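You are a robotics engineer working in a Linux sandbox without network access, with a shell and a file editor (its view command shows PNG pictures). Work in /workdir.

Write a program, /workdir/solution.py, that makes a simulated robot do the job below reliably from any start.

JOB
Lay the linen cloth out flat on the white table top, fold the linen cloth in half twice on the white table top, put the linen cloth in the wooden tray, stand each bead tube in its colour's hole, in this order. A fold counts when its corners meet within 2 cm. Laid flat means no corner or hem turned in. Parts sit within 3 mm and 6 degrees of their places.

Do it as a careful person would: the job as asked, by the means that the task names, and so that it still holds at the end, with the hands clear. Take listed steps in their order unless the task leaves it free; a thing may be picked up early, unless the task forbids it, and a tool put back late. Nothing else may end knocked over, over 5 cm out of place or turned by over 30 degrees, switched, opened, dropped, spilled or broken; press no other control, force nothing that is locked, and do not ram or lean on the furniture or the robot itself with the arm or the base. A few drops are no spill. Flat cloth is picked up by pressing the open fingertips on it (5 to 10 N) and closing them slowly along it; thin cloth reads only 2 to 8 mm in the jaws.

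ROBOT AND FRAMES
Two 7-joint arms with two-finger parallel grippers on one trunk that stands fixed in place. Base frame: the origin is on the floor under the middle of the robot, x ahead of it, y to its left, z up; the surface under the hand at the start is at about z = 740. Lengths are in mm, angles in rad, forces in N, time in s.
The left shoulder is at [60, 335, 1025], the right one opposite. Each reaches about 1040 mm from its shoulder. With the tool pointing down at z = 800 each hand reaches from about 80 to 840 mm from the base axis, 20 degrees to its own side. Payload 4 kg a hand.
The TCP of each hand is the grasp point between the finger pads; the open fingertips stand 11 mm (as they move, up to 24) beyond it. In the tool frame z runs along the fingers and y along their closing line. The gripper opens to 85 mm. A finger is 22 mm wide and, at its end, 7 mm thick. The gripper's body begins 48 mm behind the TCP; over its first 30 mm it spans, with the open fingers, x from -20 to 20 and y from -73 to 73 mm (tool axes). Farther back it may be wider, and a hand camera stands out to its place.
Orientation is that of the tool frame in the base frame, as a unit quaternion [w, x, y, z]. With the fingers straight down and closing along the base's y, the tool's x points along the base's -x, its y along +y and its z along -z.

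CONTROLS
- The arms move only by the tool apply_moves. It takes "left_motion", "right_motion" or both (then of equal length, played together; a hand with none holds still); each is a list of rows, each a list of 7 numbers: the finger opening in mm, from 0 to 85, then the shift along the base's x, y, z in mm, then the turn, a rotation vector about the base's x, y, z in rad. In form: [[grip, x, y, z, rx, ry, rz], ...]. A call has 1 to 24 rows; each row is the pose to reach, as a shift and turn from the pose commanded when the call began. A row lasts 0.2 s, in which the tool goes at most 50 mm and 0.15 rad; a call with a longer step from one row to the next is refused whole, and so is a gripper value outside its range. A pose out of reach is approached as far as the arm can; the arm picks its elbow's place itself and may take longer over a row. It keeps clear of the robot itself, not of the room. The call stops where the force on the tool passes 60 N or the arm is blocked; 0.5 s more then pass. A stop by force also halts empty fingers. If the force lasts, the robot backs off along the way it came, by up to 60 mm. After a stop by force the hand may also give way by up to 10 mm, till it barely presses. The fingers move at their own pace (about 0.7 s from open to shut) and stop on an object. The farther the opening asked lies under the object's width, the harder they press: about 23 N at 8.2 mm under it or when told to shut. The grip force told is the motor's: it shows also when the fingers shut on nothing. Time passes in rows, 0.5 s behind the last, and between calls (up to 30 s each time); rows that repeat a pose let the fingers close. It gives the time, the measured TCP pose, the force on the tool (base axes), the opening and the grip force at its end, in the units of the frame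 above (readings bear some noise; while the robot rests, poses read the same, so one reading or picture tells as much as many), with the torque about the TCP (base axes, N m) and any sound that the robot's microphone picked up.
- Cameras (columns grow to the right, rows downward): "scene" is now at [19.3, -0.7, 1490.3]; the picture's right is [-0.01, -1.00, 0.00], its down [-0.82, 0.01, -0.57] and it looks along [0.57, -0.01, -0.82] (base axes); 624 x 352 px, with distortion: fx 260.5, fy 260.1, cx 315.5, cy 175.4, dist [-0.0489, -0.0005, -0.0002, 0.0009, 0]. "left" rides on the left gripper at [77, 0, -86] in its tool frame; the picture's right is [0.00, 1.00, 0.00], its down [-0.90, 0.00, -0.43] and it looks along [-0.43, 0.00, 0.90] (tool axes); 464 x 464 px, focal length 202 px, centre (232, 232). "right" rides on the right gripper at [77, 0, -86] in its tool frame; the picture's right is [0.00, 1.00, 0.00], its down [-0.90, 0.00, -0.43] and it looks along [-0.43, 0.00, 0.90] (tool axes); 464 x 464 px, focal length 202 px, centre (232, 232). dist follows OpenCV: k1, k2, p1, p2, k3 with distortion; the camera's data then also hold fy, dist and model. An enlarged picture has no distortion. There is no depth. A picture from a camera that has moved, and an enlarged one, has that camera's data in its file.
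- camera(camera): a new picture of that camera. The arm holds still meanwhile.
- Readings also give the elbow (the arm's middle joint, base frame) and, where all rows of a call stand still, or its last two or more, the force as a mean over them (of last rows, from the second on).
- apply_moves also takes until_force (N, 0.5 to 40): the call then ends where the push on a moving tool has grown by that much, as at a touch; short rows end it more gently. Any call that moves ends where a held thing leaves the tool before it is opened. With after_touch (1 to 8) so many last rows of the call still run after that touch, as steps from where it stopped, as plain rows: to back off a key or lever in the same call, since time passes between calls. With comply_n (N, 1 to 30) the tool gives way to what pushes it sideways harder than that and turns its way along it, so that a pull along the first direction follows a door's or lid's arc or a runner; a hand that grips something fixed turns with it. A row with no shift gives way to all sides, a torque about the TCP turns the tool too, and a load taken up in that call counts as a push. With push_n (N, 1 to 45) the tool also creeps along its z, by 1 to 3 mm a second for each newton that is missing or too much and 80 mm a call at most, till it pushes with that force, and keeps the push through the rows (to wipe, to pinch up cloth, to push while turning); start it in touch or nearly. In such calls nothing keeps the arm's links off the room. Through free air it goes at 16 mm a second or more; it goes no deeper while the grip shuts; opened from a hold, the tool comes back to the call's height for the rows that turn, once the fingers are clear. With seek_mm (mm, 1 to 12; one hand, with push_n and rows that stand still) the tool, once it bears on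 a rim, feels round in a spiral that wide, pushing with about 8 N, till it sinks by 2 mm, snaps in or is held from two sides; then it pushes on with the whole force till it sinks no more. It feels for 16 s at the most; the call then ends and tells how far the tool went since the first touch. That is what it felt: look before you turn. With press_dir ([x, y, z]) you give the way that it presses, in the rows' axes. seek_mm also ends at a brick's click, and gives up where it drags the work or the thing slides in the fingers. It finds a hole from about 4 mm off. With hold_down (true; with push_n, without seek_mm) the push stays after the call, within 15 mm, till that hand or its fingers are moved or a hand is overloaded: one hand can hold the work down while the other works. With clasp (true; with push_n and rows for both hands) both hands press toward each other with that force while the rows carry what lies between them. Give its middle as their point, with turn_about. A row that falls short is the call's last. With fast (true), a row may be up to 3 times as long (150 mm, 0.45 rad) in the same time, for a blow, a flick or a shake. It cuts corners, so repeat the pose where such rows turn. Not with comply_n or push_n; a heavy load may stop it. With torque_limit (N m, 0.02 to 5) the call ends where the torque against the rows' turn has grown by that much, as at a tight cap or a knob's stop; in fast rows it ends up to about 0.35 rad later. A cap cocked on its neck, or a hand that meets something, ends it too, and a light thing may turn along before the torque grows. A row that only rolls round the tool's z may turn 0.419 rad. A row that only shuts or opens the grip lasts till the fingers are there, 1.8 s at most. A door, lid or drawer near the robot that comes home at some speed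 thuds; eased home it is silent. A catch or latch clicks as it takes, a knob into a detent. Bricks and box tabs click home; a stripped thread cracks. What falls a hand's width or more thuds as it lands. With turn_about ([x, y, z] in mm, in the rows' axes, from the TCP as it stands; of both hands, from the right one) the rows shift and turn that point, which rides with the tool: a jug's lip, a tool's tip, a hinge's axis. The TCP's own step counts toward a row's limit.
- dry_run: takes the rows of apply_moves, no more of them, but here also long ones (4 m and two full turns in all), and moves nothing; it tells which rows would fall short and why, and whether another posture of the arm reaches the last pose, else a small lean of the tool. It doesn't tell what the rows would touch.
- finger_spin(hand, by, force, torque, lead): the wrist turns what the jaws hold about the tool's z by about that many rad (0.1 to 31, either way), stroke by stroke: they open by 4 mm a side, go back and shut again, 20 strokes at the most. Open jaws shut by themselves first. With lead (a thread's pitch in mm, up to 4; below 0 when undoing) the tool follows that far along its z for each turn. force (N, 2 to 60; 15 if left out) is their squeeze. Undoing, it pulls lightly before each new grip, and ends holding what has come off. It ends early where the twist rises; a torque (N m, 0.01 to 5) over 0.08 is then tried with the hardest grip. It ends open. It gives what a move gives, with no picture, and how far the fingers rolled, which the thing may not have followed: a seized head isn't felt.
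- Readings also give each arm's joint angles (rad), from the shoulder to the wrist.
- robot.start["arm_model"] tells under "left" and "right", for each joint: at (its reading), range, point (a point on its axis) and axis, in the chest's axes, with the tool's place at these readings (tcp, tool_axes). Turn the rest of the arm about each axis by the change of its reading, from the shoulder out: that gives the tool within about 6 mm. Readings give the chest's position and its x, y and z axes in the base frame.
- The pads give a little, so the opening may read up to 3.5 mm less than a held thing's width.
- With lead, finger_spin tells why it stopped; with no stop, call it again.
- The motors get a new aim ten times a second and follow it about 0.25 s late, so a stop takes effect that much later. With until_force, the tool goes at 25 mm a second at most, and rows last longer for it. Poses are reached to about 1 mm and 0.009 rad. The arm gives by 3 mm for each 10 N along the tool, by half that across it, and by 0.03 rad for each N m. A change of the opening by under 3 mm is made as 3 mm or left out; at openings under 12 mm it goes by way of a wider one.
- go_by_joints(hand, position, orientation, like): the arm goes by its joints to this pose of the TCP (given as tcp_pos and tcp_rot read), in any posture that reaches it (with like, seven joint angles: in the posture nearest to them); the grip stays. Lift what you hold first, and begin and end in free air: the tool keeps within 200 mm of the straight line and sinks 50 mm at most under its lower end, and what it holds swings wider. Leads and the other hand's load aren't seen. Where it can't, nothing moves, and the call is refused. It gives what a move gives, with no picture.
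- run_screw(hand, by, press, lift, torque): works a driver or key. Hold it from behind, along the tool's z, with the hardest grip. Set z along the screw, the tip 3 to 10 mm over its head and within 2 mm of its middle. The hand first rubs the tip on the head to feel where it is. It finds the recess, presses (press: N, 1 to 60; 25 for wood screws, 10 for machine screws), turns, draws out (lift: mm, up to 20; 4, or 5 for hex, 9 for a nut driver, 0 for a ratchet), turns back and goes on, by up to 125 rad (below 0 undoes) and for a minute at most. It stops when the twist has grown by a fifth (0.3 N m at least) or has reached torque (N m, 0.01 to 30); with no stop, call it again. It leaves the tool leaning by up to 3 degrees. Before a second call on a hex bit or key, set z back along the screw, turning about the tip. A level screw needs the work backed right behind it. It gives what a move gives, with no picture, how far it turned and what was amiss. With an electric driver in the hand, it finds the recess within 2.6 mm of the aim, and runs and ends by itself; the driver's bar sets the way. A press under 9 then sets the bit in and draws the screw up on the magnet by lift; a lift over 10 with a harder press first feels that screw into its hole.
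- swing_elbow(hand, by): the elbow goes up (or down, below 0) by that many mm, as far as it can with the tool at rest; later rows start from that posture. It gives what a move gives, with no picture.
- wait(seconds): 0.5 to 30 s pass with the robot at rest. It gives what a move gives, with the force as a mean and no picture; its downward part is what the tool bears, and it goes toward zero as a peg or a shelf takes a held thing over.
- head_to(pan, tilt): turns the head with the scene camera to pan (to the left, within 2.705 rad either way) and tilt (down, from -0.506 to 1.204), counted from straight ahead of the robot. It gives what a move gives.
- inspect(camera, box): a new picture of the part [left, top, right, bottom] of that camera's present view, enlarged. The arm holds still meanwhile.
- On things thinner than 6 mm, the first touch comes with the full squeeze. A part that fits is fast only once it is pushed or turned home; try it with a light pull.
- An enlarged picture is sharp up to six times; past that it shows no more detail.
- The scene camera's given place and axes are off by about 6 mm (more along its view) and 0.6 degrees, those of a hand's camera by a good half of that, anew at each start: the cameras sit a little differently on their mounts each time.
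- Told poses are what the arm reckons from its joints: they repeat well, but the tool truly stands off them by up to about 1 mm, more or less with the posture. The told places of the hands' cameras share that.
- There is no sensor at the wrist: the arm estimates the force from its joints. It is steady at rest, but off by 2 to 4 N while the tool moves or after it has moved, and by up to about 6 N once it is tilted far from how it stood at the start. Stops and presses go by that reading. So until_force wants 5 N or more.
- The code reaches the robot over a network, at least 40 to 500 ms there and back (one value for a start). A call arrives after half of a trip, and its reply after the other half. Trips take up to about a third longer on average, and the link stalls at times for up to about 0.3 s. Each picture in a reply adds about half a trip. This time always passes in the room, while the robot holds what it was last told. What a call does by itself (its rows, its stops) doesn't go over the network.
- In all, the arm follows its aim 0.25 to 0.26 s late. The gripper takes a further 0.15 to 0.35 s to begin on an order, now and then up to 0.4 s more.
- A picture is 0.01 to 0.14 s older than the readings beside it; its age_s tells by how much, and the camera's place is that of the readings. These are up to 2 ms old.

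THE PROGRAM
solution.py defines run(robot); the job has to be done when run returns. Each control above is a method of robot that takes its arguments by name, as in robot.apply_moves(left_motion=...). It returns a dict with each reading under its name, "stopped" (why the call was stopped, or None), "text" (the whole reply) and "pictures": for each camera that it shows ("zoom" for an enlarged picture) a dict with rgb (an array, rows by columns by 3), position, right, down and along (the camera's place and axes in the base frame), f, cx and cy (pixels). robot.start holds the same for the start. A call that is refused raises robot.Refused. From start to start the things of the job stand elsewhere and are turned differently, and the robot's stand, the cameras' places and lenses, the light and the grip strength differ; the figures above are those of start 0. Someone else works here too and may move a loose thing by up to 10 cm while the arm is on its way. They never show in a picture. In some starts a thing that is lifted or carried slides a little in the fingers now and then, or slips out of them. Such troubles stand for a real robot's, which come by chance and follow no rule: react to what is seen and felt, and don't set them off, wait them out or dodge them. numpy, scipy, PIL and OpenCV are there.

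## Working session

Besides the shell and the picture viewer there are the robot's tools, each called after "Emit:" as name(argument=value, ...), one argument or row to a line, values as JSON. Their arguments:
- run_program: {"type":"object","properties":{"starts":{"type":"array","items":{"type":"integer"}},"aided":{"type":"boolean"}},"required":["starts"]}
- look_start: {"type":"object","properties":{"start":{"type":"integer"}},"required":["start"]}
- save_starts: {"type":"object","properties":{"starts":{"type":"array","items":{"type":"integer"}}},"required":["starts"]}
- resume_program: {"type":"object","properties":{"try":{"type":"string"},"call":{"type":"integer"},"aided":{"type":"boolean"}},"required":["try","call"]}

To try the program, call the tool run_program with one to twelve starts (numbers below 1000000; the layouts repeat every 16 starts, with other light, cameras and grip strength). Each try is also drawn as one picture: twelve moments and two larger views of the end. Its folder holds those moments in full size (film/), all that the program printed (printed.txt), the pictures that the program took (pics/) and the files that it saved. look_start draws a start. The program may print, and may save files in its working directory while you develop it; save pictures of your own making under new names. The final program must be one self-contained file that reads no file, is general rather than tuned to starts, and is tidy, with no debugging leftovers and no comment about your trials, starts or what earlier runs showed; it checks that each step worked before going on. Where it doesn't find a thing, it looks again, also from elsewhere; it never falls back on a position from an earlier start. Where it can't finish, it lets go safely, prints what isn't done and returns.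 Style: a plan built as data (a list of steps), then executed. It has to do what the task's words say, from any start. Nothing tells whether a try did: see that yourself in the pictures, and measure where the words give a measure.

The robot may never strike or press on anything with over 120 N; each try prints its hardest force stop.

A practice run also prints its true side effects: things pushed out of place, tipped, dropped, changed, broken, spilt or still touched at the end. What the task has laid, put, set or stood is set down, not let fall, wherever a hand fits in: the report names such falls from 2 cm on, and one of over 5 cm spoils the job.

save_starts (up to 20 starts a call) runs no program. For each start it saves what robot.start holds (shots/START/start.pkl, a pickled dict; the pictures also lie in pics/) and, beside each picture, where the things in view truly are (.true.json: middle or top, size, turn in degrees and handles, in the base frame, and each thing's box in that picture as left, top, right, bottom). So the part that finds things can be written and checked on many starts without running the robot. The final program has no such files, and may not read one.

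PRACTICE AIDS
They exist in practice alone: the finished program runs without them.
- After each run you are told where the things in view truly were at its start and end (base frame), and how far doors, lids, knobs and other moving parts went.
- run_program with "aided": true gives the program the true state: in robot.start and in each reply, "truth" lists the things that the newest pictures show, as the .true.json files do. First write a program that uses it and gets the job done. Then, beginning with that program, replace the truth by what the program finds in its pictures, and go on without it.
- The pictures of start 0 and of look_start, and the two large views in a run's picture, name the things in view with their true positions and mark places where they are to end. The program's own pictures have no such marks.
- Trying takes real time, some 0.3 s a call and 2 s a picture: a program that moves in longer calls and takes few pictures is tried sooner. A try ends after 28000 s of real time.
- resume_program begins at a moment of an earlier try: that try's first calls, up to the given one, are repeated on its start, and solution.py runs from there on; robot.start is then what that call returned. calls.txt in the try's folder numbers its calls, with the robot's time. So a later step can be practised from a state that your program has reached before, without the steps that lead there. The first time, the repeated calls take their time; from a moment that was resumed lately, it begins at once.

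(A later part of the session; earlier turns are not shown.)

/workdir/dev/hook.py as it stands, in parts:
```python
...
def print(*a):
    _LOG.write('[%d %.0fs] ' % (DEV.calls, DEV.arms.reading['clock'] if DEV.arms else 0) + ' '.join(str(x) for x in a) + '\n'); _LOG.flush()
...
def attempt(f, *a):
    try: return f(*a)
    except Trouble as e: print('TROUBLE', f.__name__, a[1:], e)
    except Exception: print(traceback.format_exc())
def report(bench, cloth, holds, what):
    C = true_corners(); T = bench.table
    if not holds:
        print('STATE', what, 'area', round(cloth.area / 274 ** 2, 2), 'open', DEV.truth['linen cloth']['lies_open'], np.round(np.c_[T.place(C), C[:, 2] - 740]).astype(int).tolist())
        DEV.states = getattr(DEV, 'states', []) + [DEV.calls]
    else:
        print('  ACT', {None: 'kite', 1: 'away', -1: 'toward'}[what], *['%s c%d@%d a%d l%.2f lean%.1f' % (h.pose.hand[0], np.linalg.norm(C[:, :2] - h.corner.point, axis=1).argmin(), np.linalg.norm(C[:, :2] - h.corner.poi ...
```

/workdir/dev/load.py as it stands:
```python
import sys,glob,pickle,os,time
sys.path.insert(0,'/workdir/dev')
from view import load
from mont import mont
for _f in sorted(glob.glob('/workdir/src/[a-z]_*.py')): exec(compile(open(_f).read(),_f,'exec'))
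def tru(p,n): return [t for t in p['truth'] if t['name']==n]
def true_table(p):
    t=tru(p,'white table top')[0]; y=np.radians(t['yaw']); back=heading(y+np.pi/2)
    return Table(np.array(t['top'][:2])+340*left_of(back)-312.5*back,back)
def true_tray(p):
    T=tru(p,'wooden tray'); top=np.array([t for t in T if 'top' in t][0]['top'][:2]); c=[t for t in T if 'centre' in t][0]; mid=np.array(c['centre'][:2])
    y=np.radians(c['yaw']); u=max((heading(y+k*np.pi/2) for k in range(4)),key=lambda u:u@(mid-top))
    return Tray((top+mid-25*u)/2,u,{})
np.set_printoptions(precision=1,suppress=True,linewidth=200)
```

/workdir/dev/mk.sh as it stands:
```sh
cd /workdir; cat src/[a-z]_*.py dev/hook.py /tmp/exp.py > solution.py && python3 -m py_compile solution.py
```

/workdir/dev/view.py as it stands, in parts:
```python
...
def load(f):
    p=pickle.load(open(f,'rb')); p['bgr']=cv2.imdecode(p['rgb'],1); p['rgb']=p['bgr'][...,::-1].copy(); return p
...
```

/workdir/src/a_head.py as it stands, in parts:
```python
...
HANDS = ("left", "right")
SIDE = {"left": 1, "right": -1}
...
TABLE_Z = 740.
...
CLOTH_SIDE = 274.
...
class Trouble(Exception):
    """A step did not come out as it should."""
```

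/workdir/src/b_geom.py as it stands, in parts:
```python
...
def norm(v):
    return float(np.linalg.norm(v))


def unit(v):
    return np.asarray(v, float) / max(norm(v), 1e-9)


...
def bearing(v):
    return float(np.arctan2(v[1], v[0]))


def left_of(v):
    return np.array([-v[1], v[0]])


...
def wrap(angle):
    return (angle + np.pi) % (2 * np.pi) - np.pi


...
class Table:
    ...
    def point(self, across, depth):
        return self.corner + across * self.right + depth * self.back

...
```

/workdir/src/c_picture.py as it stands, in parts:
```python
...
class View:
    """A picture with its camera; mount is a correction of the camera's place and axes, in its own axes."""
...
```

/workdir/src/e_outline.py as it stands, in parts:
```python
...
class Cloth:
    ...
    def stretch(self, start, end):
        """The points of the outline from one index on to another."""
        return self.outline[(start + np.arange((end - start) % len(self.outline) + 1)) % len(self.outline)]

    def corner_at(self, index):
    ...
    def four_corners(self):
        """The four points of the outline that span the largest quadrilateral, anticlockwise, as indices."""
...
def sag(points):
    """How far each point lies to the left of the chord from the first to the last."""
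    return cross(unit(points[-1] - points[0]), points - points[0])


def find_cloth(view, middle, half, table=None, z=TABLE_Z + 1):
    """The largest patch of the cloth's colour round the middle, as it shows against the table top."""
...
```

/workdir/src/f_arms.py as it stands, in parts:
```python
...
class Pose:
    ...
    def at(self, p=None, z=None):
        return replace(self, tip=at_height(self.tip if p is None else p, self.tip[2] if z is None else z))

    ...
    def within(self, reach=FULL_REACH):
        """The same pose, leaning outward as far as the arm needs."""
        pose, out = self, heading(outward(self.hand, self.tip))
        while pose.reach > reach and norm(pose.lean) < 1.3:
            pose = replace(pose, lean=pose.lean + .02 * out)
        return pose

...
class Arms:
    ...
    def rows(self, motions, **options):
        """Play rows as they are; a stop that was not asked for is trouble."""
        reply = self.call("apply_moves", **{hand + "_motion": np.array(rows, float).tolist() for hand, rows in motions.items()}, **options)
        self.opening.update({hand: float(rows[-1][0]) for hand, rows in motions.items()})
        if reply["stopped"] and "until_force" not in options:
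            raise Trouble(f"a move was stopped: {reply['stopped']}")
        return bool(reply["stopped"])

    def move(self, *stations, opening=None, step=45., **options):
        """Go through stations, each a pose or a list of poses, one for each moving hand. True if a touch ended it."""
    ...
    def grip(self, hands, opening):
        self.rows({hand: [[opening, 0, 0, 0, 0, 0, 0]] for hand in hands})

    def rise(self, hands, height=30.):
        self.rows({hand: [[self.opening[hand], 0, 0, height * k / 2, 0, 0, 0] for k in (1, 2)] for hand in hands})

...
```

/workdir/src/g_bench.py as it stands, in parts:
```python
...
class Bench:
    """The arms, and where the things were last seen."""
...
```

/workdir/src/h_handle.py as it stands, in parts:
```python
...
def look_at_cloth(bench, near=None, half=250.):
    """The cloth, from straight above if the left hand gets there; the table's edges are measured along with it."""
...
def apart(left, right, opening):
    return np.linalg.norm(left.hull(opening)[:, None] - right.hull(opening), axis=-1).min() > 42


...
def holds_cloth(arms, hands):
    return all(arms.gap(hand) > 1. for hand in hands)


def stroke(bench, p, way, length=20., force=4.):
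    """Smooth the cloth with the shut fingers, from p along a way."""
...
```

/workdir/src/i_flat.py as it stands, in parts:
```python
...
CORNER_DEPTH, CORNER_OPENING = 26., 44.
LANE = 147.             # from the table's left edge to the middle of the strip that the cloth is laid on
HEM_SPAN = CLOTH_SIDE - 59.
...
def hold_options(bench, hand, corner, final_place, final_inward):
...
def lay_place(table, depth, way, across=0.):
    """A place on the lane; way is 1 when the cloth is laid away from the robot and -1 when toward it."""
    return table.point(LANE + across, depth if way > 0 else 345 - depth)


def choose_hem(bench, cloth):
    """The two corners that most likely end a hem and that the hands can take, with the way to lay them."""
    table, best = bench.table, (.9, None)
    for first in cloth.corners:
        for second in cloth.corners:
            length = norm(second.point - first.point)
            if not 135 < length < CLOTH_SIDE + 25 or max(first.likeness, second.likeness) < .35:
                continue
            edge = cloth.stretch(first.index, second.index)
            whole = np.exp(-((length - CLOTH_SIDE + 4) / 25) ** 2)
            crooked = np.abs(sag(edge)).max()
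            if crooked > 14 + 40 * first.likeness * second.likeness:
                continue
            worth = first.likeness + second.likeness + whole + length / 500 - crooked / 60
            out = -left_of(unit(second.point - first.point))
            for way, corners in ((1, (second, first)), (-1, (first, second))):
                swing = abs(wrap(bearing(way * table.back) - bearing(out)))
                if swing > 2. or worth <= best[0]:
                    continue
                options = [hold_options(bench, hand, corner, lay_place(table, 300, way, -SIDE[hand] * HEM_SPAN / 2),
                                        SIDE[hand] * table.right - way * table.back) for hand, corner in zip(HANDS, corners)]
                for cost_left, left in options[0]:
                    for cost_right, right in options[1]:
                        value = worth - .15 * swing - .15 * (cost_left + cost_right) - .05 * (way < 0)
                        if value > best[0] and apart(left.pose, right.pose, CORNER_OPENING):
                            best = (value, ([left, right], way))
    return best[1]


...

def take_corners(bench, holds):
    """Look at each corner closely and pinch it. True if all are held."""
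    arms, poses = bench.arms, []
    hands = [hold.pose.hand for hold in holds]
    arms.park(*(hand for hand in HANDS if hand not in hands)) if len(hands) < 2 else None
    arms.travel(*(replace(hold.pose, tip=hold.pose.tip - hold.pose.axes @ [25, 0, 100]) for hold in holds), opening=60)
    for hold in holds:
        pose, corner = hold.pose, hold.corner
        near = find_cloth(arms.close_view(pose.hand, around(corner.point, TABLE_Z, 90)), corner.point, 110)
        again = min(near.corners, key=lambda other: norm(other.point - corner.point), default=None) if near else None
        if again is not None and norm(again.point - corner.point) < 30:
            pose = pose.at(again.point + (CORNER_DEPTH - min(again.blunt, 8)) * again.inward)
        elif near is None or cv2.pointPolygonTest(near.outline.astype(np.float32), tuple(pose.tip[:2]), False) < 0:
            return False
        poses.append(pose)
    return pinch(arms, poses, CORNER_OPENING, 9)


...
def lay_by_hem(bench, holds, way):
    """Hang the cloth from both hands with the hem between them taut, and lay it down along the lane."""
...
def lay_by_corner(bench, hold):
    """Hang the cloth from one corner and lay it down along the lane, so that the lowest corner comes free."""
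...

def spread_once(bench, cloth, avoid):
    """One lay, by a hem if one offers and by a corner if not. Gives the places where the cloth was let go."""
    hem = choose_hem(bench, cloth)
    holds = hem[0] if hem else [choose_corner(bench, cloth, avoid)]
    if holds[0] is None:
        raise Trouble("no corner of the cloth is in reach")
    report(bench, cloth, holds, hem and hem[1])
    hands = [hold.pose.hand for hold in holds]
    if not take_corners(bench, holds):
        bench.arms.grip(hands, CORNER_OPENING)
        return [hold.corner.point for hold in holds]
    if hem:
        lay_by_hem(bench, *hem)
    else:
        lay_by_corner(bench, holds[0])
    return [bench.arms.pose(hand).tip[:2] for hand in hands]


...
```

View /tmp/a.png

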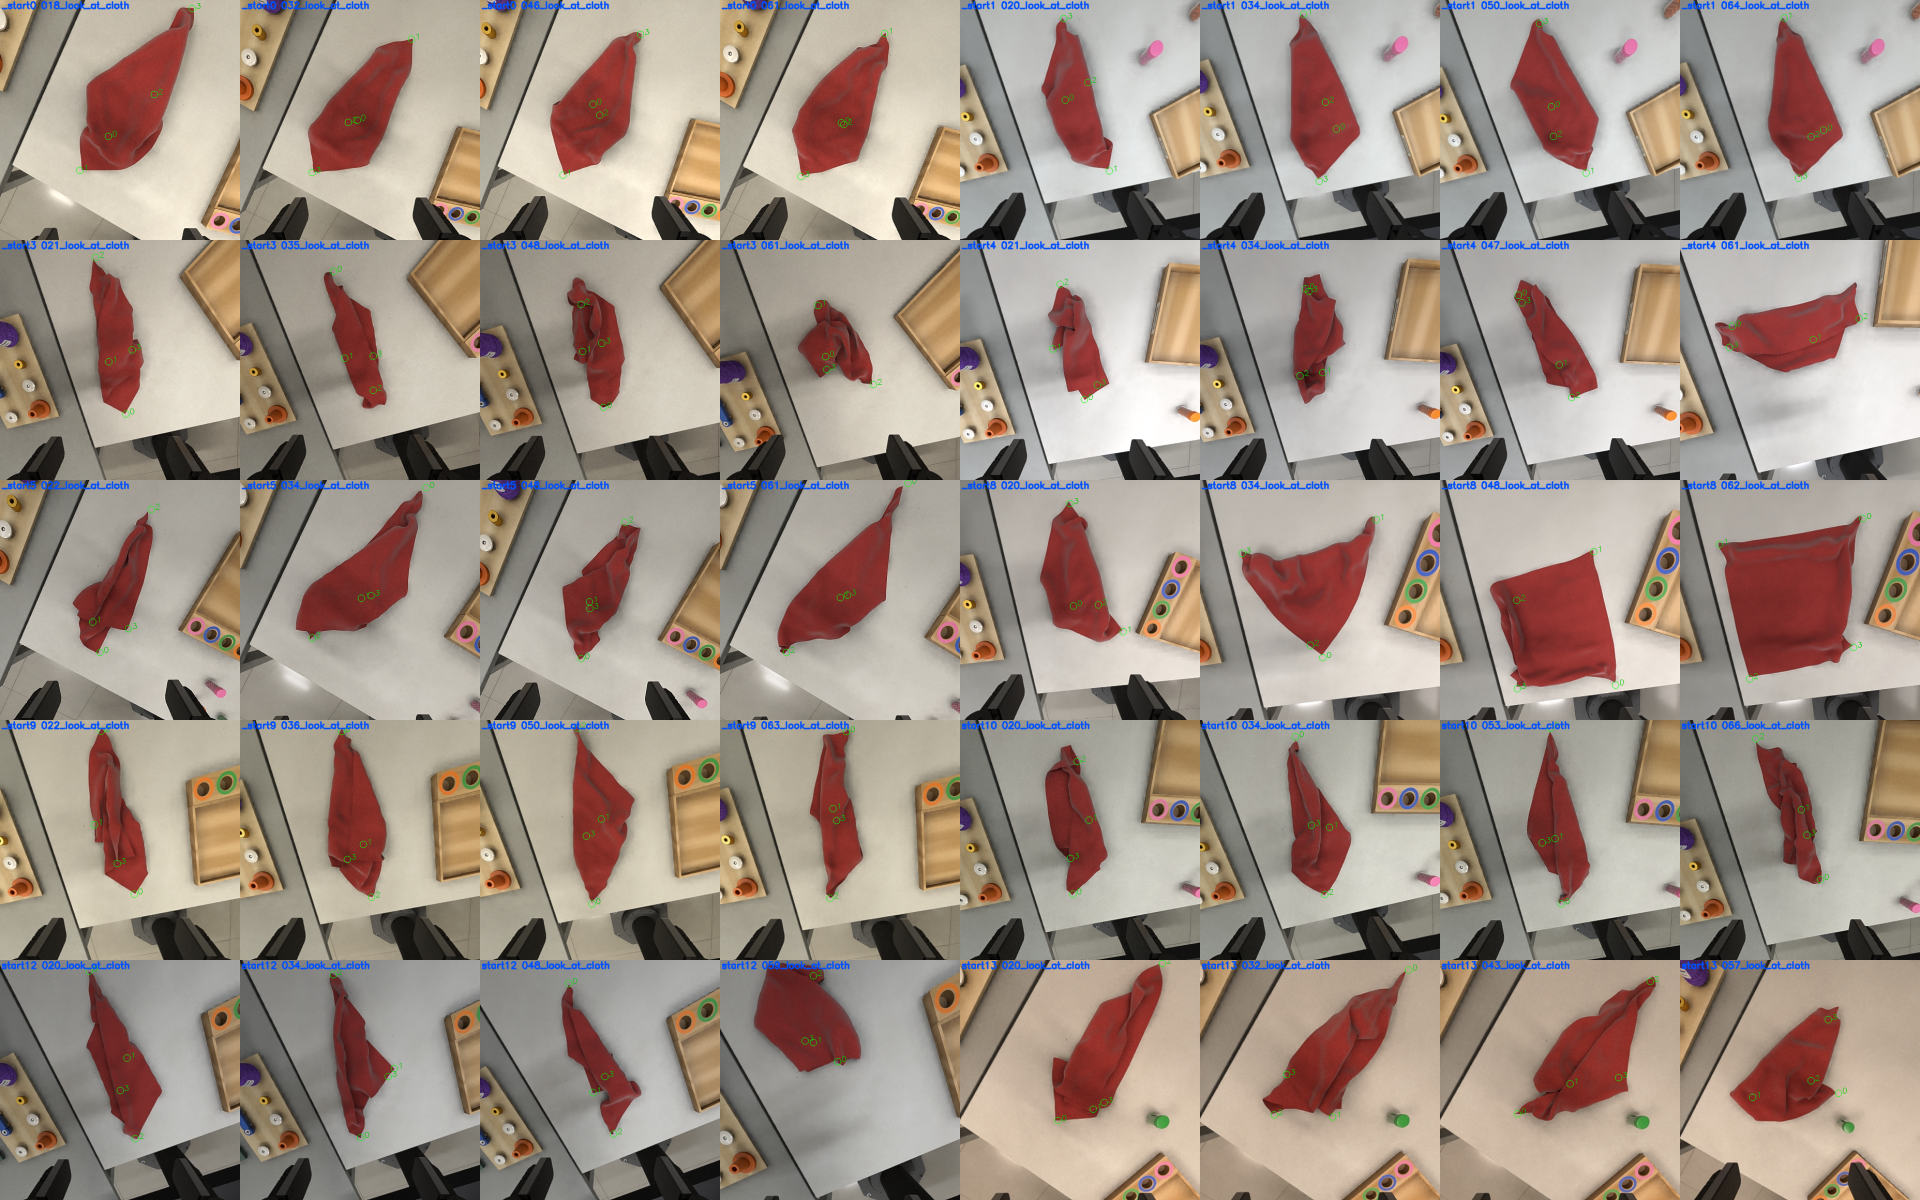

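```bash
cd /workdir; python3 - <<'E'
s=open('src/a_head.py').read()
s+='''class Slip(Trouble):
    """What a hand held has left its fingers."""


'''
open('src/a_head.py','w').write(s)
s=open('src/f_arms.py').read()
s=s.replace('''        if reply["stopped"] and "until_force" not in options:''','''        if "left the tool" in (reply["stopped"] or ""):
            raise Slip("what was held has left the fingers")
        if reply["stopped"] and "until_force" not in options:''')
open('src/f_arms.py','w').write(s)
s=open('src/i_flat.py').read()
a=s.index('def choose_hem'); b=s.index('def take_corners')
s=s[:a]+'''def trust(corner, hints):
    """How likely a corner is one of the cloth's own, by its looks and by what was let go or missed near it."""
    near = [weight for p, weight in hints if norm(corner.point - p) < 48]
    return max([corner.likeness, *near]) + min([0., *near])


def choose_pair(bench, cloth, hints):
    """The two corners that most likely end a hem and that the hands can take, with the way to lay them."""
    table, pairs = bench.table, []
    for first in cloth.corners:
        for second in cloth.corners:
            length = norm(second.point - first.point)
            if 135 < length < 335:
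                crooked = np.abs(sag(cloth.stretch(first.index, second.index))).max()
                trusts = trust(first, hints), trust(second, hints)
                hem = np.exp(-((length - CLOTH_SIDE + 6) / 28) ** 2 - (crooked / 35) ** 2) * max(trusts)
                across = min(trusts) * (length > CLOTH_SIDE + 14)
                pairs.append((sum(trusts) + 1.2 * hem - 1.2 * across + min(length, 260) / 260 - crooked / 150, first, second))
    best = (.6, None)
    for worth, first, second in sorted(pairs, key=lambda pair: -pair[0]):
        out = -left_of(second.point - first.point)
        for way, corners in ((1, (second, first)), (-1, (first, second))):
            swing = abs(wrap(bearing(way * table.back) - bearing(out)))
            if swing > 2.1 or worth <= best[0]:
                continue
            options = [hold_options(bench, hand, corner, lay_place(table, 300, way, -SIDE[hand] * HEM_SPAN / 2),
                                    SIDE[hand] * table.right - way * table.back) for hand, corner in zip(HANDS, corners)]
            for cost_left, left in options[0]:
                for cost_right, right in options[1]:
                    value = worth - .15 * swing - .15 * (cost_left + cost_right) - .05 * (way < 0)
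                    if value > best[0] and apart(left.pose, right.pose, CORNER_OPENING):
                        best = (value, ([left, right], way))
    return best[1]


def choose_corner(bench, cloth, hints):
    """The outlying corner that is most likely one of the cloth's own and that a hand can take."""
    table, best = bench.table, (-np.inf, None)
    for corner in cloth.corners + [cloth.corner_at(index) for index in cloth.four_corners()]:
        worth = trust(corner, hints) + .3 * np.exp(-corner.blunt / 4) + norm(corner.point - cloth.middle) / 150
        for hand in HANDS:
            for cost, hold in hold_options(bench, hand, corner, lay_place(table, 400, 1), -table.back):
                value = worth - .2 * cost - .1 * (hand == "right")
                if value > best[0]:
                    best = (value, hold)
    return best[1]


'''+s[b:]
a=s.index('def spread_once')
s=s[:a]+'''def spread_once(bench, cloth, hints, two_hands):
    """One lay, by two corners if a pair offers and by one if not. Gives the hints for the next."""
    arms = bench.arms
    pair = choose_pair(bench, cloth, hints) if two_hands else None
    holds = pair[0] if pair else [choose_corner(bench, cloth, hints)]
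    if holds[0] is None:
        raise Trouble("no corner of the cloth is in reach")
    report(bench, cloth, holds, pair and pair[1])
    hands = [hold.pose.hand for hold in holds]
    try:
        if not take_corners(bench, holds):
            raise Slip("the pinch came up empty")
        if pair:
            lay_by_hem(bench, *pair)
        else:
            lay_by_corner(bench, holds[0])
    except Slip as slip:
        print("TROUBLE", slip)
        missed = [(hold.corner.point, -.4) for hold in holds if not holds_cloth(arms, [hold.pose.hand])]
        let_go(bench)
        return hints + missed
    return [(arms.pose(hold.pose.hand).tip[:2], .85 * trust(hold.corner, hints)) for hold in holds]


def lay_flat(bench):
    cloth, hints, smoothed, areas = look_at_cloth(bench), [], False, []
    for _ in range(LAYS):
        flaw = cloth.flaw()
        report(bench, cloth, [], flaw)
        if flaw is None:
            return
        creased = [corner for corner in map(cloth.corner_at, cloth.four_corners()) if corner.angle < 82 or corner.blunt > 4]
        if cloth.area > .88 * CLOTH_SIDE ** 2 and not smoothed and creased:
            print("ACT strokes", len(creased))
            for corner in creased:
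                way = unit(corner.point - cloth.middle)
                stroke(bench, corner.point - 30 * way, way)
            smoothed = True
        else:
            areas.append(cloth.area / CLOTH_SIDE ** 2)
            stuck = len(areas) > 3 and max(areas[-3:]) < min(areas[-4] + .06, .62)
            hints, smoothed = spread_once(bench, cloth, hints, not stuck), False
            areas = [] if stuck else areas
        cloth = look_at_cloth(bench, bench.table.point(LANE, 190))
    report(bench, cloth, [], cloth.flaw())
    raise Trouble("the cloth does not lie flat")


'''
open('src/i_flat.py','w').write(s)
s=open('src/h_handle.py').read()
s+='''def let_go(bench):
    """Set down whatever cloth the hands still hold, on the lane, and take them clear."""
    arms = bench.arms
    for hand in HANDS:
        pose = arms.pose(hand)
        if arms.opening[hand] == 0 and holds_cloth(arms, [hand]):
            place = np.clip(bench.table.place(pose.tip), (70, 120), (220, 330))
            above = pose.at(bench.table.point(*place), max(pose.tip[2], TABLE_Z + 60)).within()
            arms.move(above, step=35)
            arms.move(above.at(z=TABLE_Z + 25).within(), step=30, until_force=12)
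            arms.grip([hand], 50)
            arms.rise([hand], 50)


'''
open('src/h_handle.py','w').write(s)
E
cat > /tmp/exp.py <<'E'
LAYS=5
def run(robot):
    b=Bench(robot); attempt(find_the_table,b)
    attempt(lay_flat,b)
E
sh dev/mk.sh; cat > /tmp/t1.py <<'E'
exec(open('dev/load.py').read())
import re
class B(Bench):
    def __init__(s): s.tubes={}; s.placed=set()
for k in (0,1,2,3,4,5,6,8,9,10,12,13):
  d=f'runs/019_start{k}'; n=[int(m) for m in re.findall(r'\[(\d+) \d+s\] STATE',open(d+'/log.txt').read())]; out=[]
  p0=load(f'data/{k}/d001_scene.pkl'); b=B(); b.table=true_table(p0); b.tray=true_tray(p0)
  for i in n[:2]:
    p=load(glob.glob(f'{d}/d{i:03d}*')[0]);  C=np.array(tru(p,'linen cloth')[0]['own_corners'])
    t0=time.time(); c=find_cloth(View(p),b.table.point(147,190),300,b.table); hem=choose_pair(b,c,[] if i==n[0] else [(b.table.point(147,400),.8)]); H=hem[0] if hem else [choose_corner(b,c,[])]
    out+=['%.1fs'%(time.time()-t0),hem and hem[1],*['%s c%d@%d a%d' % (h.pose.hand[0], np.linalg.norm(C[:, :2] - h.corner.point, axis=1).argmin(), np.linalg.norm(C[:, :2] - h.corner.point, axis=1).min(), h.corner.angle) for h in H],'L%d'%norm(H[0].corner.point-H[-1].corner.point),'|']
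  print(k,*out)
E
python3 /tmp/t1.py
```

```text
0 1.4s 1 l c0@7 a84 r c3@3 a90 L179 | 0.9s 1 l c0@98 a122 r c3@20 a114 L199 |
1 0.2s 1 l c3@0 a92 r c2@58 a106 L192 | 0.1s 1 l c3@2 a57 r c1@74 a115 L275 |
2 2.5s 1 l c0@25 a100 r c3@6 a96 L173 | 0.4s 1 l c3@36 a76 r c1@68 a105 L251 |
3 1.3s None l c2@4 a78 L0 | 0.4s 1 l c3@84 a151 r c0@3 a87 L247 |
4 0.8s None l c2@0 a82 L0 | 0.6s 1 l c2@3 a83 r c3@30 a97 L236 |
5 0.5s -1 l c0@7 a67 r c2@4 a85 L182 | 0.6s 1 l c2@6 a45 r c3@6 a97 L248 |
6 0.7s -1 l c3@38 a89 r c0@10 a87 L173 | 0.6s 1 l c3@54 a83 r c2@42 a91 L180 |
8 0.7s 1 l c3@2 a93 r c2@5 a88 L169 | 0.2s 1 l c3@51 a95 r c1@4 a89 L241 |
9 0.9s -1 l c3@35 a84 r c0@10 a86 L184 | 0.8s 1 l c2@16 a69 r c0@66 a142 L312 |
10 1.3s None l c2@47 a89 L0 | 0.5s 1 l c2@33 a106 r c3@81 a146 L266 |
12 0.2s 1 l c0@2 a88 r c2@0 a94 L182 | 0.3s 1 l c0@4 a35 r c3@106 a119 L290 |
13 0.2s -1 l c0@47 a88 r c2@5 a90 L138 | 0.5s 1 l c2@8 a87 r c1@17 a117 L266 |
```

```bash
cd /workdir; cat >> dev/hook.py <<'E'
def look_away(b): b.arms.robot.head_to(pan=-2.6, tilt=-.4)
E
cat > /tmp/exp.py <<'E'
LAYS=5
def run(robot):
    b=Bench(robot); attempt(find_the_table,b)
    attempt(lay_flat,b); look_away(b)
E
sh dev/mk.sh
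```

```text
(no output)
```

Emit:
run_program(
  starts=[0,1,2,3,4,5,6,8,9,10,11,13],
  aided=true,
)

```text
start 0: the program ran to its end; ended at 214 s after 77 calls; force stops 0; side effects: none; picture: runs/020_start0/film.png
truly, at the start (base frame, mm): linen cloth middle [776.0, 144.0, 757.0], its own corners [[784.0, 238.0, 745.0], [760.0, 166.0, 742.0], [674.0, 103.0, 766.0], [895.0, 91.0, 741.0]], 34% lying open; white table top top [704.0, -35.0, 740.0], turned -135.0 degrees; wooden tray top [579.0, -111.0, 745.0], turned 63.0 degrees; wooden tray middle [556.0, -100.0, 754.0], turned 63.0 degrees; bead tube middle [415.0, 43.0, 768.0], turned 97.0 degrees; bead tube middle [368.0, -21.0, 768.0], turned 110.0 degrees; bead tube middle [479.0, -244.0, 768.0], turned -166.0 degrees; bead tube middle [319.0, -70.0, 768.0], turned -160.0 degrees
truly, at the end (base frame, mm): linen cloth middle [736.0, 183.0, 745.0], its own corners [[584.0, 150.0, 758.0], [732.0, 15.0, 752.0], [918.0, 177.0, 747.0], [732.0, 365.0, 741.0]], 82% lying open; white table top top [704.0, -35.0, 740.0], turned -135.0 degrees; wooden tray top [579.0, -111.0, 745.0], turned 63.0 degrees; wooden tray middle [556.0, -100.0, 754.0], turned 63.0 degrees; bead tube middle [415.0, 43.0, 768.0], turned 97.0 degrees; bead tube middle [368.0, -21.0, 768.0], turned 110.0 degrees; bead tube middle [479.0, -244.0, 768.0], turned -166.0 degrees; bead tube middle [319.0, -70.0, 768.0], turned -160.0 degrees; cone holder middle [906.0, 392.0, 774.0], turned -135.0 degrees; tension disc middle [951.0, 347.0, 762.0], turned -135.0 degrees; tension weight middle [988.0, 310.0, 759.0], turned -135.0 degrees

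start 1: the program ran to its end; ended at 182 s after 70 calls; force stops 0; side effects: none; picture: runs/020_start1/film.png
truly, at the start (base frame, mm): linen cloth middle [546.0, 195.0, 757.0], its own corners [[469.0, 286.0, 776.0], [521.0, 196.0, 741.0], [511.0, 145.0, 741.0], [631.0, 279.0, 741.0]], 31% lying open; white table top top [672.0, 23.0, 740.0], turned -90.0 degrees; wooden tray top [472.0, -67.0, 745.0], turned -164.0 degrees; wooden tray middle [479.0, -91.0, 754.0], turned -164.0 degrees; bead tube middle [706.0, -60.0, 768.0], turned 85.0 degrees; bead tube middle [492.0, -275.0, 768.0], turned 18.0 degrees; bead tube middle [686.0, -180.0, 768.0], turned 179.0 degrees; bead tube middle [652.0, 47.0, 768.0], turned -178.0 degrees; cone holder middle [513.0, 468.0, 774.0], turned -90.0 degrees; tension disc middle [577.0, 468.0, 762.0], turned -90.0 degrees; violet cord cone middle [693.0, 468.0, 813.0], turned -90.0 degrees; tension weight middle [629.0, 468.0, 759.0], turned -90.0 degrees; spooler parts board middle [605.0, 508.0, 757.0], turned -90.0 degrees; tension disc middle [511.0, 548.0, 762.0], turned -90.0 degrees; guide mast middle [695.0, 548.0, 835.0], turned -90.0 degrees; guide arm middle [604.0, 548.0, 765.0], turned -90.0 degrees
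truly, at the end (base frame, mm): linen cloth middle [545.0, 221.0, 742.0], its own corners [[413.0, 365.0, 741.0], [404.0, 89.0, 741.0], [677.0, 78.0, 741.0], [687.0, 351.0, 741.0]], 97% lying open; white table top top [672.0, 23.0, 740.0], turned -90.0 degrees; wooden tray top [472.0, -67.0, 745.0], turned -164.0 degrees; wooden tray middle [479.0, -91.0, 754.0], turned -164.0 degrees; bead tube middle [706.0, -60.0, 768.0], turned 85.0 degrees; bead tube middle [492.0, -275.0, 768.0], turned 18.0 degrees; bead tube middle [686.0, -180.0, 768.0], turned 179.0 degrees; bead tube middle [652.0, 47.0, 768.0], turned -178.0 degrees; cone holder middle [513.0, 468.0, 774.0], turned -90.0 degrees; tension disc middle [577.0, 468.0, 762.0], turned -90.0 degrees; tension weight middle [629.0, 468.0, 759.0], turned -90.0 degrees; violet cord cone middle [693.0, 468.0, 813.0], turned -90.0 degrees; spooler parts board middle [605.0, 508.0, 757.0], turned -90.0 degrees; guide arm middle [604.0, 548.0, 765.0], turned -90.0 degrees

start 2: the program ran to its end; ended at 155 s after 53 calls; force stops 0; side effects: none; picture: runs/020_start2/film.png
truly, at the start (base frame, mm): linen cloth middle [778.0, 224.0, 760.0], its own corners [[786.0, 315.0, 766.0], [762.0, 252.0, 742.0], [696.0, 223.0, 741.0], [881.0, 178.0, 741.0]], 27% lying open; white table top top [704.0, 36.0, 740.0], turned -135.0 degrees; wooden tray top [524.0, 110.0, 745.0], turned -128.0 degrees; wooden tray middle [544.0, 94.0, 754.0], turned -128.0 degrees; bead tube middle [562.0, -163.0, 768.0], turned 13.0 degrees; bead tube middle [432.0, -120.0, 768.0], turned -120.0 degrees; bead tube middle [692.0, -201.0, 768.0], turned -168.0 degrees; bead tube middle [744.0, -130.0, 768.0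], turned 69.0 degrees
truly, at the end (base frame, mm): linen cloth middle [725.0, 257.0, 744.0], its own corners [[536.0, 267.0, 749.0], [721.0, 82.0, 741.0], [909.0, 244.0, 753.0], [730.0, 410.0, 741.0]], 87% lying open; wooden tray top [524.0, 110.0, 745.0], turned -128.0 degrees; wooden tray middle [544.0, 94.0, 754.0], turned -128.0 degrees; bead tube middle [562.0, -163.0, 768.0], turned 13.0 degrees; bead tube middle [432.0, -120.0, 768.0], turned -120.0 degrees; bead tube middle [692.0, -201.0, 768.0], turned -168.0 degrees; bead tube middle [744.0, -130.0, 768.0], turned 69.0 degrees; tension disc middle [951.0, 418.0, 762.0], turned -135.0 degrees; cone holder middle [906.0, 463.0, 774.0], turned -135.0 degrees; spooler parts board middle [999.0, 426.0, 757.0], turned -135.0 degrees
truly, parts that move: door turns from 0 (shut) to 100 (open) degrees: 0 at the start, 0 to 0 on the way, 0 at the end

start 3: the program ran to its end; ended at 193 s after 74 calls; force stops 0; side effects: none; picture: runs/020_start3/film.png
truly, at the start (base frame, mm): linen cloth middle [661.0, 131.0, 759.0], its own corners [[594.0, 188.0, 759.0], [635.0, 125.0, 741.0], [608.0, 78.0, 741.0], [745.0, 173.0, 741.0]], 23% lying open; white table top top [723.0, -27.0, 740.0], turned -90.0 degrees; wooden tray top [730.0, -102.0, 745.0], turned 121.0 degrees; wooden tray middle [708.0, -115.0, 754.0], turned 121.0 degrees; bead tube middle [702.0, -290.0, 768.0], turned 14.0 degrees; bead tube middle [521.0, -319.0, 768.0], turned 145.0 degrees; bead tube middle [752.0, -297.0, 768.0], turned 27.0 degrees; bead tube middle [510.0, -212.0, 768.0], turned 26.0 degrees; cone holder middle [563.0, 418.0, 774.0], turned -90.0 degrees; tension disc middle [627.0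, 418.0, 762.0], turned -90.0 degrees; tension weight middle [679.0, 418.0, 759.0], turned -90.0 degrees; violet cord cone middle [743.0, 418.0, 813.0], turned -90.0 degrees; spooler parts board middle [655.0, 458.0, 757.0], turned -90.0 degrees; tension disc middle [561.0, 498.0, 762.0], turned -90.0 degrees; guide arm middle [654.0, 498.0, 765.0], turned -90.0 degrees
truly, at the end (base frame, mm): linen cloth middle [632.0, 166.0, 748.0], its own corners [[687.0, 63.0, 741.0], [478.0, 182.0, 741.0], [706.0, 330.0, 752.0], [570.0, 148.0, 742.0]], 53% lying open; white table top top [723.0, -27.0, 740.0], turned -90.0 degrees; wooden tray top [730.0, -102.0, 745.0], turned 121.0 degrees; wooden tray middle [708.0, -115.0, 754.0], turned 121.0 degrees; bead tube middle [702.0, -290.0, 768.0], turned 14.0 degrees; bead tube middle [521.0, -319.0, 768.0], turned 145.0 degrees; bead tube middle [752.0, -297.0, 768.0], turned 27.0 degrees; bead tube middle [510.0, -212.0, 768.0], turned 26.0 degrees; cone holder middle [563.0, 418.0, 774.0], turned -90.0 degrees; tension disc middle [627.0, 418.0, 762.0], turned -90.0 degrees; tension weight middle [679.0, 418.0, 759.0], turned -90.0 degrees; violet cord cone middle [743.0, 418.0, 813.0], turned -90.0 degrees; tension disc middle [561.0, 498.0, 762.0], turned -90.0 degrees; spooler parts board middle [655.0, 458.0, 757.0], turned -90.0 degrees; guide arm middle [654.0, 498.0, 765.0], turned -90.0 degrees; guide mast middle [745.0, 498.0, 835.0], turned -90.0 degrees

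start 4: the program ran to its end; ended at 202 s after 75 calls; force stops 0; side effects: none; picture: runs/020_start4/film.png
truly, at the start (base frame, mm): linen cloth middle [567.0, 162.0, 760.0], its own corners [[488.0, 203.0, 762.0], [552.0, 154.0, 741.0], [514.0, 107.0, 741.0], [656.0, 209.0, 741.0]], 23% lying open; white table top top [672.0, 23.0, 740.0], turned -90.0 degrees; wooden tray top [670.0, -54.0, 745.0], turned 165.0 degrees; wooden tray middle [663.0, -78.0, 754.0], turned 165.0 degrees; bead tube middle [460.0, -34.0, 768.0], turned -60.0 degrees; bead tube middle [493.0, -203.0, 768.0], turned -27.0 degrees; bead tube middle [737.0, -282.0, 768.0], turned -27.0 degrees; bead tube middle [562.0, -262.0, 768.0], turned 70.0 degrees; cone holder middle [513.0, 468.0, 774.0], turned -90.0 degrees; tension disc middle [577.0, 468.0, 762.0], turned -90.0 degrees; tension weight middle [629.0, 468.0, 759.0], turned -90.0 degrees; violet cord cone middle [693.0, 468.0, 813.0], turned -90.0 degrees; spooler parts board middle [605.0, 508.0, 757.0], turned -90.0 degrees; tension disc middle [511.0, 548.0, 762.0], turned -90.0 degrees; guide arm middle [604.0, 548.0, 765.0], turned -90.0 degrees; guide mast middle [695.0, 548.0, 835.0], turned -90.0 degrees
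truly, at the end (base frame, mm): linen cloth middle [559.0, 220.0, 744.0], its own corners [[435.0, 366.0, 741.0], [419.0, 94.0, 741.0], [670.0, 85.0, 741.0], [690.0, 338.0, 741.0]], 88% lying open; white table top top [672.0, 23.0, 740.0], turned -90.0 degrees; wooden tray top [670.0, -54.0, 745.0], turned 165.0 degrees; wooden tray middle [663.0, -78.0, 754.0], turned 165.0 degrees; bead tube middle [460.0, -34.0, 768.0], turned -60.0 degrees; bead tube middle [493.0, -203.0, 768.0], turned -27.0 degrees; bead tube middle [737.0, -282.0, 768.0], turned -27.0 degrees; bead tube middle [562.0, -262.0, 768.0], turned 70.0 degrees; cone holder middle [513.0, 468.0, 774.0], turned -90.0 degrees; tension disc middle [577.0, 468.0, 762.0], turned -90.0 degrees; violet cord cone middle [693.0, 468.0, 813.0], turned -90.0 degrees; tension weight middle [629.0, 468.0, 759.0], turned -90.0 degrees; tension disc middle [511.0, 548.0, 762.0], turned -90.0 degrees; spooler parts board middle [605.0, 508.0, 757.0], turned -90.0 degrees; guide arm middle [604.0, 548.0, 765.0], turned -90.0 degrees; guide mast middle [695.0, 548.0, 835.0], turned -90.0 degrees

start 5: the program ran to its end; ended at 200 s after 78 calls; force stops 0; side effects: none; picture: runs/020_start5/film.png
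truly, at the start (base frame, mm): linen cloth middle [796.0, 151.0, 758.0], its own corners [[816.0, 271.0, 760.0], [774.0, 167.0, 742.0], [711.0, 125.0, 741.0], [886.0, 130.0, 741.0]], 26% lying open; white table top top [704.0, -35.0, 740.0], turned -135.0 degrees; wooden tray top [706.0, -141.0, 745.0], turned 50.0 degrees; wooden tray middle [687.0, -125.0, 754.0], turned 50.0 degrees; bead tube middle [440.0, 8.0, 768.0], turned 75.0 degrees; bead tube middle [355.0, -72.0, 768.0], turned 60.0 degrees; bead tube middle [391.0, 32.0, 768.0], turned 27.0 degrees; bead tube middle [482.0, -46.0, 768.0], turned -118.0 degrees
truly, at the end (base frame, mm): linen cloth middle [740.0, 214.0, 742.0], its own corners [[933.0, 201.0, 741.0], [733.0, 26.0, 742.0], [549.0, 221.0, 748.0], [752.0, 405.0, 742.0]], 96% lying open; white table top top [704.0, -35.0, 740.0], turned -135.0 degrees; wooden tray top [706.0, -141.0, 745.0], turned 50.0 degrees; wooden tray middle [687.0, -125.0, 754.0], turned 50.0 degrees; bead tube middle [440.0, 8.0, 768.0], turned 75.0 degrees; bead tube middle [355.0, -72.0, 768.0], turned 60.0 degrees; bead tube middle [391.0, 32.0, 768.0], turned 27.0 degrees; bead tube middle [482.0, -46.0, 768.0], turned -118.0 degrees; cone holder middle [906.0, 392.0, 774.0], turned -135.0 degrees; tension disc middle [951.0, 347.0, 762.0], turned -135.0 degrees; tension weight middle [988.0, 310.0, 759.0], turned -135.0 degrees

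start 6: the program ran to its end; ended at 196 s after 73 calls; force stops 0; side effects: none; picture: runs/020_start6/film.png
truly, at the start (base frame, mm): linen cloth middle [598.0, 176.0, 760.0], its own corners [[524.0, 236.0, 767.0], [574.0, 170.0, 743.0], [555.0, 97.0, 741.0], [676.0, 229.0, 741.0]], 23% lying open; white table top top [722.0, 23.0, 740.0], turned -90.0 degrees; wooden tray top [685.0, -103.0, 745.0], turned -87.0 degrees; wooden tray middle [710.0, -102.0, 754.0], turned -87.0 degrees; bead tube middle [778.0, -258.0, 768.0], turned -147.0 degrees; bead tube middle [500.0, -199.0, 768.0], turned 26.0 degrees; bead tube middle [712.0, -270.0, 768.0], turned -119.0 degrees; bead tube middle [520.0, -245.0, 768.0], turned 97.0 degrees; cone holder middle [563.0, 468.0, 774.0], turned -90.0 degrees; tension disc middle [627.0, 468.0, 762.0], turned -90.0 degrees
truly, at the end (base frame, mm): linen cloth middle [671.0, 221.0, 748.0], its own corners [[702.0, 327.0, 747.0], [679.0, 333.0, 741.0], [553.0, 138.0, 741.0], [719.0, 89.0, 741.0]], 40% lying open; white table top top [722.0, 23.0, 740.0], turned -90.0 degrees; wooden tray top [685.0, -103.0, 745.0], turned -87.0 degrees; wooden tray middle [710.0, -102.0, 754.0], turned -87.0 degrees; bead tube middle [778.0, -258.0, 768.0], turned -147.0 degrees; bead tube middle [500.0, -199.0, 768.0], turned 26.0 degrees; bead tube middle [712.0, -270.0, 768.0], turned -119.0 degrees; bead tube middle [520.0, -245.0, 768.0], turned 97.0 degrees; cone holder middle [563.0, 468.0, 774.0], turned -90.0 degrees; tension disc middle [627.0, 468.0, 762.0], turned -90.0 degrees; tension weight middle [679.0, 468.0, 759.0], turned -90.0 degrees; violet cord cone middle [743.0, 468.0, 813.0],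 turned -90.0 degrees; tension disc middle [561.0, 548.0, 762.0], turned -90.0 degrees; spooler parts board middle [655.0, 508.0, 757.0], turned -90.0 degrees; guide arm middle [654.0, 548.0, 765.0], turned -90.0 degrees; guide mast middle [745.0, 548.0, 835.0], turned -90.0 degrees

start 8: the program ran to its end; ended at 215 s after 75 calls; force stops 0; side effects: none; picture: runs/020_start8/film.png
truly, at the start (base frame, mm): linen cloth middle [585.0, 263.0, 759.0], its own corners [[524.0, 332.0, 750.0], [550.0, 265.0, 742.0], [529.0, 218.0, 743.0], [678.0, 305.0, 741.0]], 27% lying open; white table top top [722.0, 73.0, 740.0], turned -90.0 degrees; wooden tray top [590.0, -43.0, 745.0], turned -23.0 degrees; wooden tray middle [600.0, -20.0, 754.0], turned -23.0 degrees; bead tube middle [572.0, -241.0, 768.0], turned 160.0 degrees; bead tube middle [497.0, -204.0, 768.0], turned -141.0 degrees; bead tube middle [716.0, -207.0, 768.0], turned -158.0 degrees; bead tube middle [428.0, -192.0, 768.0], turned 74.0 degrees; cone holder middle [563.0, 518.0, 774.0], turned -90.0 degrees; tension disc middle [627.0, 518.0, 762.0], turned -90.0 degrees
truly, at the end (base frame, mm): linen cloth middle [645.0, 244.0, 744.0], its own corners [[497.0, 353.0, 750.0], [553.0, 85.0, 744.0], [703.0, 140.0, 777.0], [747.0, 377.0, 753.0]], 79% lying open; white table top top [722.0, 73.0, 740.0], turned -90.0 degrees; wooden tray top [682.0, -60.0, 745.0], turned -22.0 degrees; wooden tray middle [691.0, -36.0, 754.0], turned -22.0 degrees; bead tube middle [572.0, -241.0, 768.0], turned 160.0 degrees; bead tube middle [497.0, -204.0, 768.0], turned -141.0 degrees; bead tube middle [716.0, -207.0, 768.0], turned -158.0 degrees; bead tube middle [428.0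, -192.0, 768.0], turned 74.0 degrees; cone holder middle [563.0, 518.0, 774.0], turned -90.0 degrees; tension disc middle [627.0, 518.0, 762.0], turned -90.0 degrees; violet cord cone middle [743.0, 518.0, 813.0], turned -90.0 degrees; tension weight middle [679.0, 518.0, 759.0], turned -90.0 degrees; tension disc middle [561.0, 598.0, 762.0], turned -90.0 degrees; spooler parts board middle [655.0, 558.0, 757.0], turned -90.0 degrees; guide arm middle [654.0, 598.0, 765.0], turned -90.0 degrees; guide mast middle [745.0, 598.0, 835.0], turned -90.0 degrees

start 9: the program ran to its end; ended at 112 s after 39 calls; force stops 0; side effects: none; picture: runs/020_start9/film.png
truly, at the start (base frame, mm): linen cloth middle [646.0, 210.0, 759.0], its own corners [[570.0, 267.0, 770.0], [619.0, 205.0, 743.0], [597.0, 145.0, 741.0], [725.0, 242.0, 741.0]], 24% lying open; white table top top [772.0, 23.0, 740.0], turned -90.0 degrees; wooden tray top [619.0, -59.0, 745.0], turned -88.0 degrees; wooden tray middle [644.0, -59.0, 754.0], turned -88.0 degrees; bead tube middle [613.0, -240.0, 768.0], turned -176.0 degrees; bead tube middle [538.0, -281.0, 768.0], turned 158.0 degrees; bead tube middle [722.0, -238.0, 768.0], turned 44.0 degrees; bead tube middle [526.0, -231.0, 768.0], turned -52.0 degrees; cone holder middle [613.0, 468.0, 774.0], turned -90.0 degrees; tension disc middle [677.0, 468.0, 762.0], turned -90.0 degrees
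truly, at the end (base frame, mm): linen cloth middle [704.0, 235.0, 753.0], its own corners [[552.0, 213.0, 741.0], [767.0, 92.0, 745.0], [693.0, 213.0, 746.0], [730.0, 328.0, 741.0]], 43% lying open; white table top top [772.0, 23.0, 740.0], turned -90.0 degrees; wooden tray top [619.0, -59.0, 745.0], turned -88.0 degrees; wooden tray middle [644.0, -59.0, 754.0], turned -88.0 degrees; bead tube middle [613.0, -240.0, 768.0], turned -176.0 degrees; bead tube middle [722.0, -238.0, 768.0], turned 44.0 degrees; bead tube middle [526.0, -231.0, 768.0], turned -52.0 degrees; cone holder middle [613.0, 468.0, 774.0], turned -90.0 degrees; tension disc middle [677.0, 468.0, 762.0], turned -90.0 degrees; tension weight middle [729.0, 468.0, 759.0], turned -90.0 degrees; tension disc middle [611.0, 548.0, 762.0], turned -90.0 degrees; spooler parts board middle [705.0, 508.0, 757.0], turned -90.0 degrees; violet cord cone middle [793.0, 468.0, 813.0], turned -90.0 degrees; guide arm middle [704.0, 548.0, 765.0], turned -90.0 degrees; guide mast middle [795.0, 548.0, 835.0], turned -90.0 degrees

start 10: the program ran to its end; ended at 191 s after 74 calls; force stops 0; side effects: none; picture: runs/020_start10/film.png
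truly, at the start (base frame, mm): linen cloth middle [605.0, 203.0, 757.0], its own corners [[540.0, 278.0, 748.0], [564.0, 204.0, 742.0], [576.0, 159.0, 750.0], [706.0, 233.0, 741.0]], 29% lying open; white table top top [672.0, 23.0, 740.0], turned -90.0 degrees; wooden tray top [716.0, -61.0, 745.0], turned 75.0 degrees; wooden tray middle [692.0, -55.0, 754.0], turned 75.0 degrees; bead tube middle [459.0, -109.0, 768.0], turned -103.0 degrees; bead tube middle [460.0, -243.0, 768.0], turned 63.0 degrees; bead tube middle [595.0, -246.0, 768.0], turned -107.0 degrees; bead tube middle [418.0, -44.0, 768.0], turned 67.0 degrees; cone holder middle [513.0, 468.0, 774.0], turned -90.0 degrees; tension disc middle [577.0, 468.0, 762.0], turned -90.0 degrees; violet cord cone middle [693.0, 468.0, 813.0], turned -90.0 degrees; tension weight middle [629.0, 468.0, 759.0], turned -90.0 degrees; spooler parts board middle [605.0, 508.0, 757.0], turned -90.0 degrees
truly, at the end (base frame, mm): linen cloth middle [560.0, 203.0, 744.0], its own corners [[693.0, 340.0, 746.0], [467.0, 318.0, 744.0], [433.0, 65.0, 745.0], [685.0, 91.0, 741.0]], 85% lying open; white table top top [672.0, 23.0, 740.0], turned -90.0 degrees; wooden tray middle [692.0, -55.0, 754.0], turned 75.0 degrees; bead tube middle [459.0, -109.0, 768.0], turned -103.0 degrees; bead tube middle [460.0, -243.0, 768.0], turned 63.0 degrees; bead tube middle [595.0, -246.0, 768.0], turned -107.0 degrees; bead tube middle [418.0, -44.0, 768.0], turned 67.0 degrees; cone holder middle [513.0, 468.0, 774.0], turned -90.0 degrees; tension disc middle [577.0, 468.0, 762.0], turned -90.0 degrees; tension weight middle [629.0, 468.0, 759.0], turned -90.0 degrees; violet cord cone middle [693.0, 468.0, 813.0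], turned -90.0 degrees; spooler parts board middle [605.0, 508.0, 757.0], turned -90.0 degrees; guide arm middle [604.0, 548.0, 765.0], turned -90.0 degrees; guide mast middle [695.0, 548.0, 835.0], turned -90.0 degrees

start 11: the program ran to its end; ended at 76 s after 27 calls; force stops 1, the hardest at 60 N; side effects: kit cloth is still touched; picture: runs/020_start11/film.png
truly, at the start (base frame, mm): linen cloth middle [579.0, 160.0, 759.0], its own corners [[495.0, 197.0, 754.0], [546.0, 131.0, 740.0], [540.0, 94.0, 741.0], [649.0, 191.0, 742.0]], 24% lying open; white table top top [673.0, -27.0, 740.0], turned -90.0 degrees; wooden tray top [741.0, -134.0, 745.0], turned 104.0 degrees; wooden tray middle [716.0, -140.0, 754.0], turned 104.0 degrees; bead tube middle [426.0, -204.0, 768.0], turned 117.0 degrees; bead tube middle [444.0, -262.0, 768.0], turned -89.0 degrees; bead tube middle [662.0, -316.0, 768.0], turned 33.0 degrees; bead tube middle [529.0, -280.0, 768.0], turned 64.0 degrees
truly, at the end (base frame, mm): linen cloth middle [621.0, 160.0, 750.0], its own corners [[467.0, 124.0, 741.0], [609.0, 214.0, 749.0], [765.0, 164.0, 752.0], [585.0, 95.0, 742.0]], 33% lying open; white table top top [673.0, -27.0, 740.0], turned -90.0 degrees; wooden tray middle [716.0, -140.0, 754.0], turned 104.0 degrees; bead tube middle [426.0, -204.0, 768.0], turned 117.0 degrees; bead tube middle [444.0, -262.0, 768.0], turned -89.0 degrees; bead tube middle [662.0, -316.0, 768.0], turned 33.0 degrees; bead tube middle [529.0, -280.0, 768.0], turned 64.0 degrees; violet cord cone middle [693.0, 418.0, 813.0], turned -90.0 degrees; tension weight middle [629.0, 418.0, 759.0], turned -90.0 degrees; tension disc middle [577.0, 418.0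, 762.0], turned -90.0 degrees; cone holder middle [513.0, 418.0, 774.0], turned -90.0 degrees; spooler parts board middle [605.0, 458.0, 757.0], turned -90.0 degrees; guide mast middle [695.0, 498.0, 835.0], turned -90.0 degrees; guide arm middle [604.0, 498.0, 765.0], turned -90.0 degrees; tension disc middle [511.0, 498.0, 762.0], turned -90.0 degrees

start 13: the program ran to its end; ended at 170 s after 58 calls; force stops 0; side effects: none; picture: runs/020_start13/film.png
truly, at the start (base frame, mm): linen cloth middle [705.0, 270.0, 759.0], its own corners [[651.0, 339.0, 750.0], [668.0, 269.0, 743.0], [636.0, 232.0, 741.0], [800.0, 291.0, 741.0]], 24% lying open; white table top top [704.0, 36.0, 740.0], turned -135.0 degrees; wooden tray top [435.0, 55.0, 745.0], turned -52.0 degrees; wooden tray middle [455.0, 70.0, 754.0], turned -52.0 degrees; bead tube middle [355.0, -55.0, 768.0], turned 62.0 degrees; bead tube middle [680.0, 91.0, 768.0], turned 96.0 degrees; bead tube middle [544.0, -165.0, 768.0], turned -112.0 degrees; bead tube middle [597.0, -134.0, 768.0], turned -138.0 degrees
truly, at the end (base frame, mm): linen cloth middle [732.0, 275.0, 742.0], its own corners [[742.0, 469.0, 742.0], [543.0, 282.0, 742.0], [722.0, 82.0, 742.0], [917.0, 270.0, 741.0]], 95% lying open; white table top top [704.0, 36.0, 740.0], turned -135.0 degrees; wooden tray top [435.0, 55.0, 745.0], turned -52.0 degrees; wooden tray middle [455.0, 70.0, 754.0], turned -52.0 degrees; bead tube middle [355.0, -55.0, 768.0], turned 62.0 degrees; bead tube middle [668.0, 88.0, 768.0], turned 86.0 degrees; bead tube middle [544.0, -165.0, 768.0], turned -112.0 degrees; bead tube middle [597.0, -134.0, 768.0], turned -138.0 degrees; door middle [298.0, -864.0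, 999.0], turned to 0.0 degrees (shut 0.0, open 100.0); cone holder middle [906.0, 463.0, 774.0], turned -135.0 degrees; tension disc middle [951.0, 418.0, 762.0], turned -135.0 degrees; violet cord cone middle [1033.0, 336.0, 813.0], turned -135.0 degrees; tension weight middle [988.0, 381.0, 759.0], turned -135.0 degrees
truly, parts that move: door turns from 0 (shut) to 100 (open) degrees: 0 at the start, 0 to 0 on the way, 0 at the end
```

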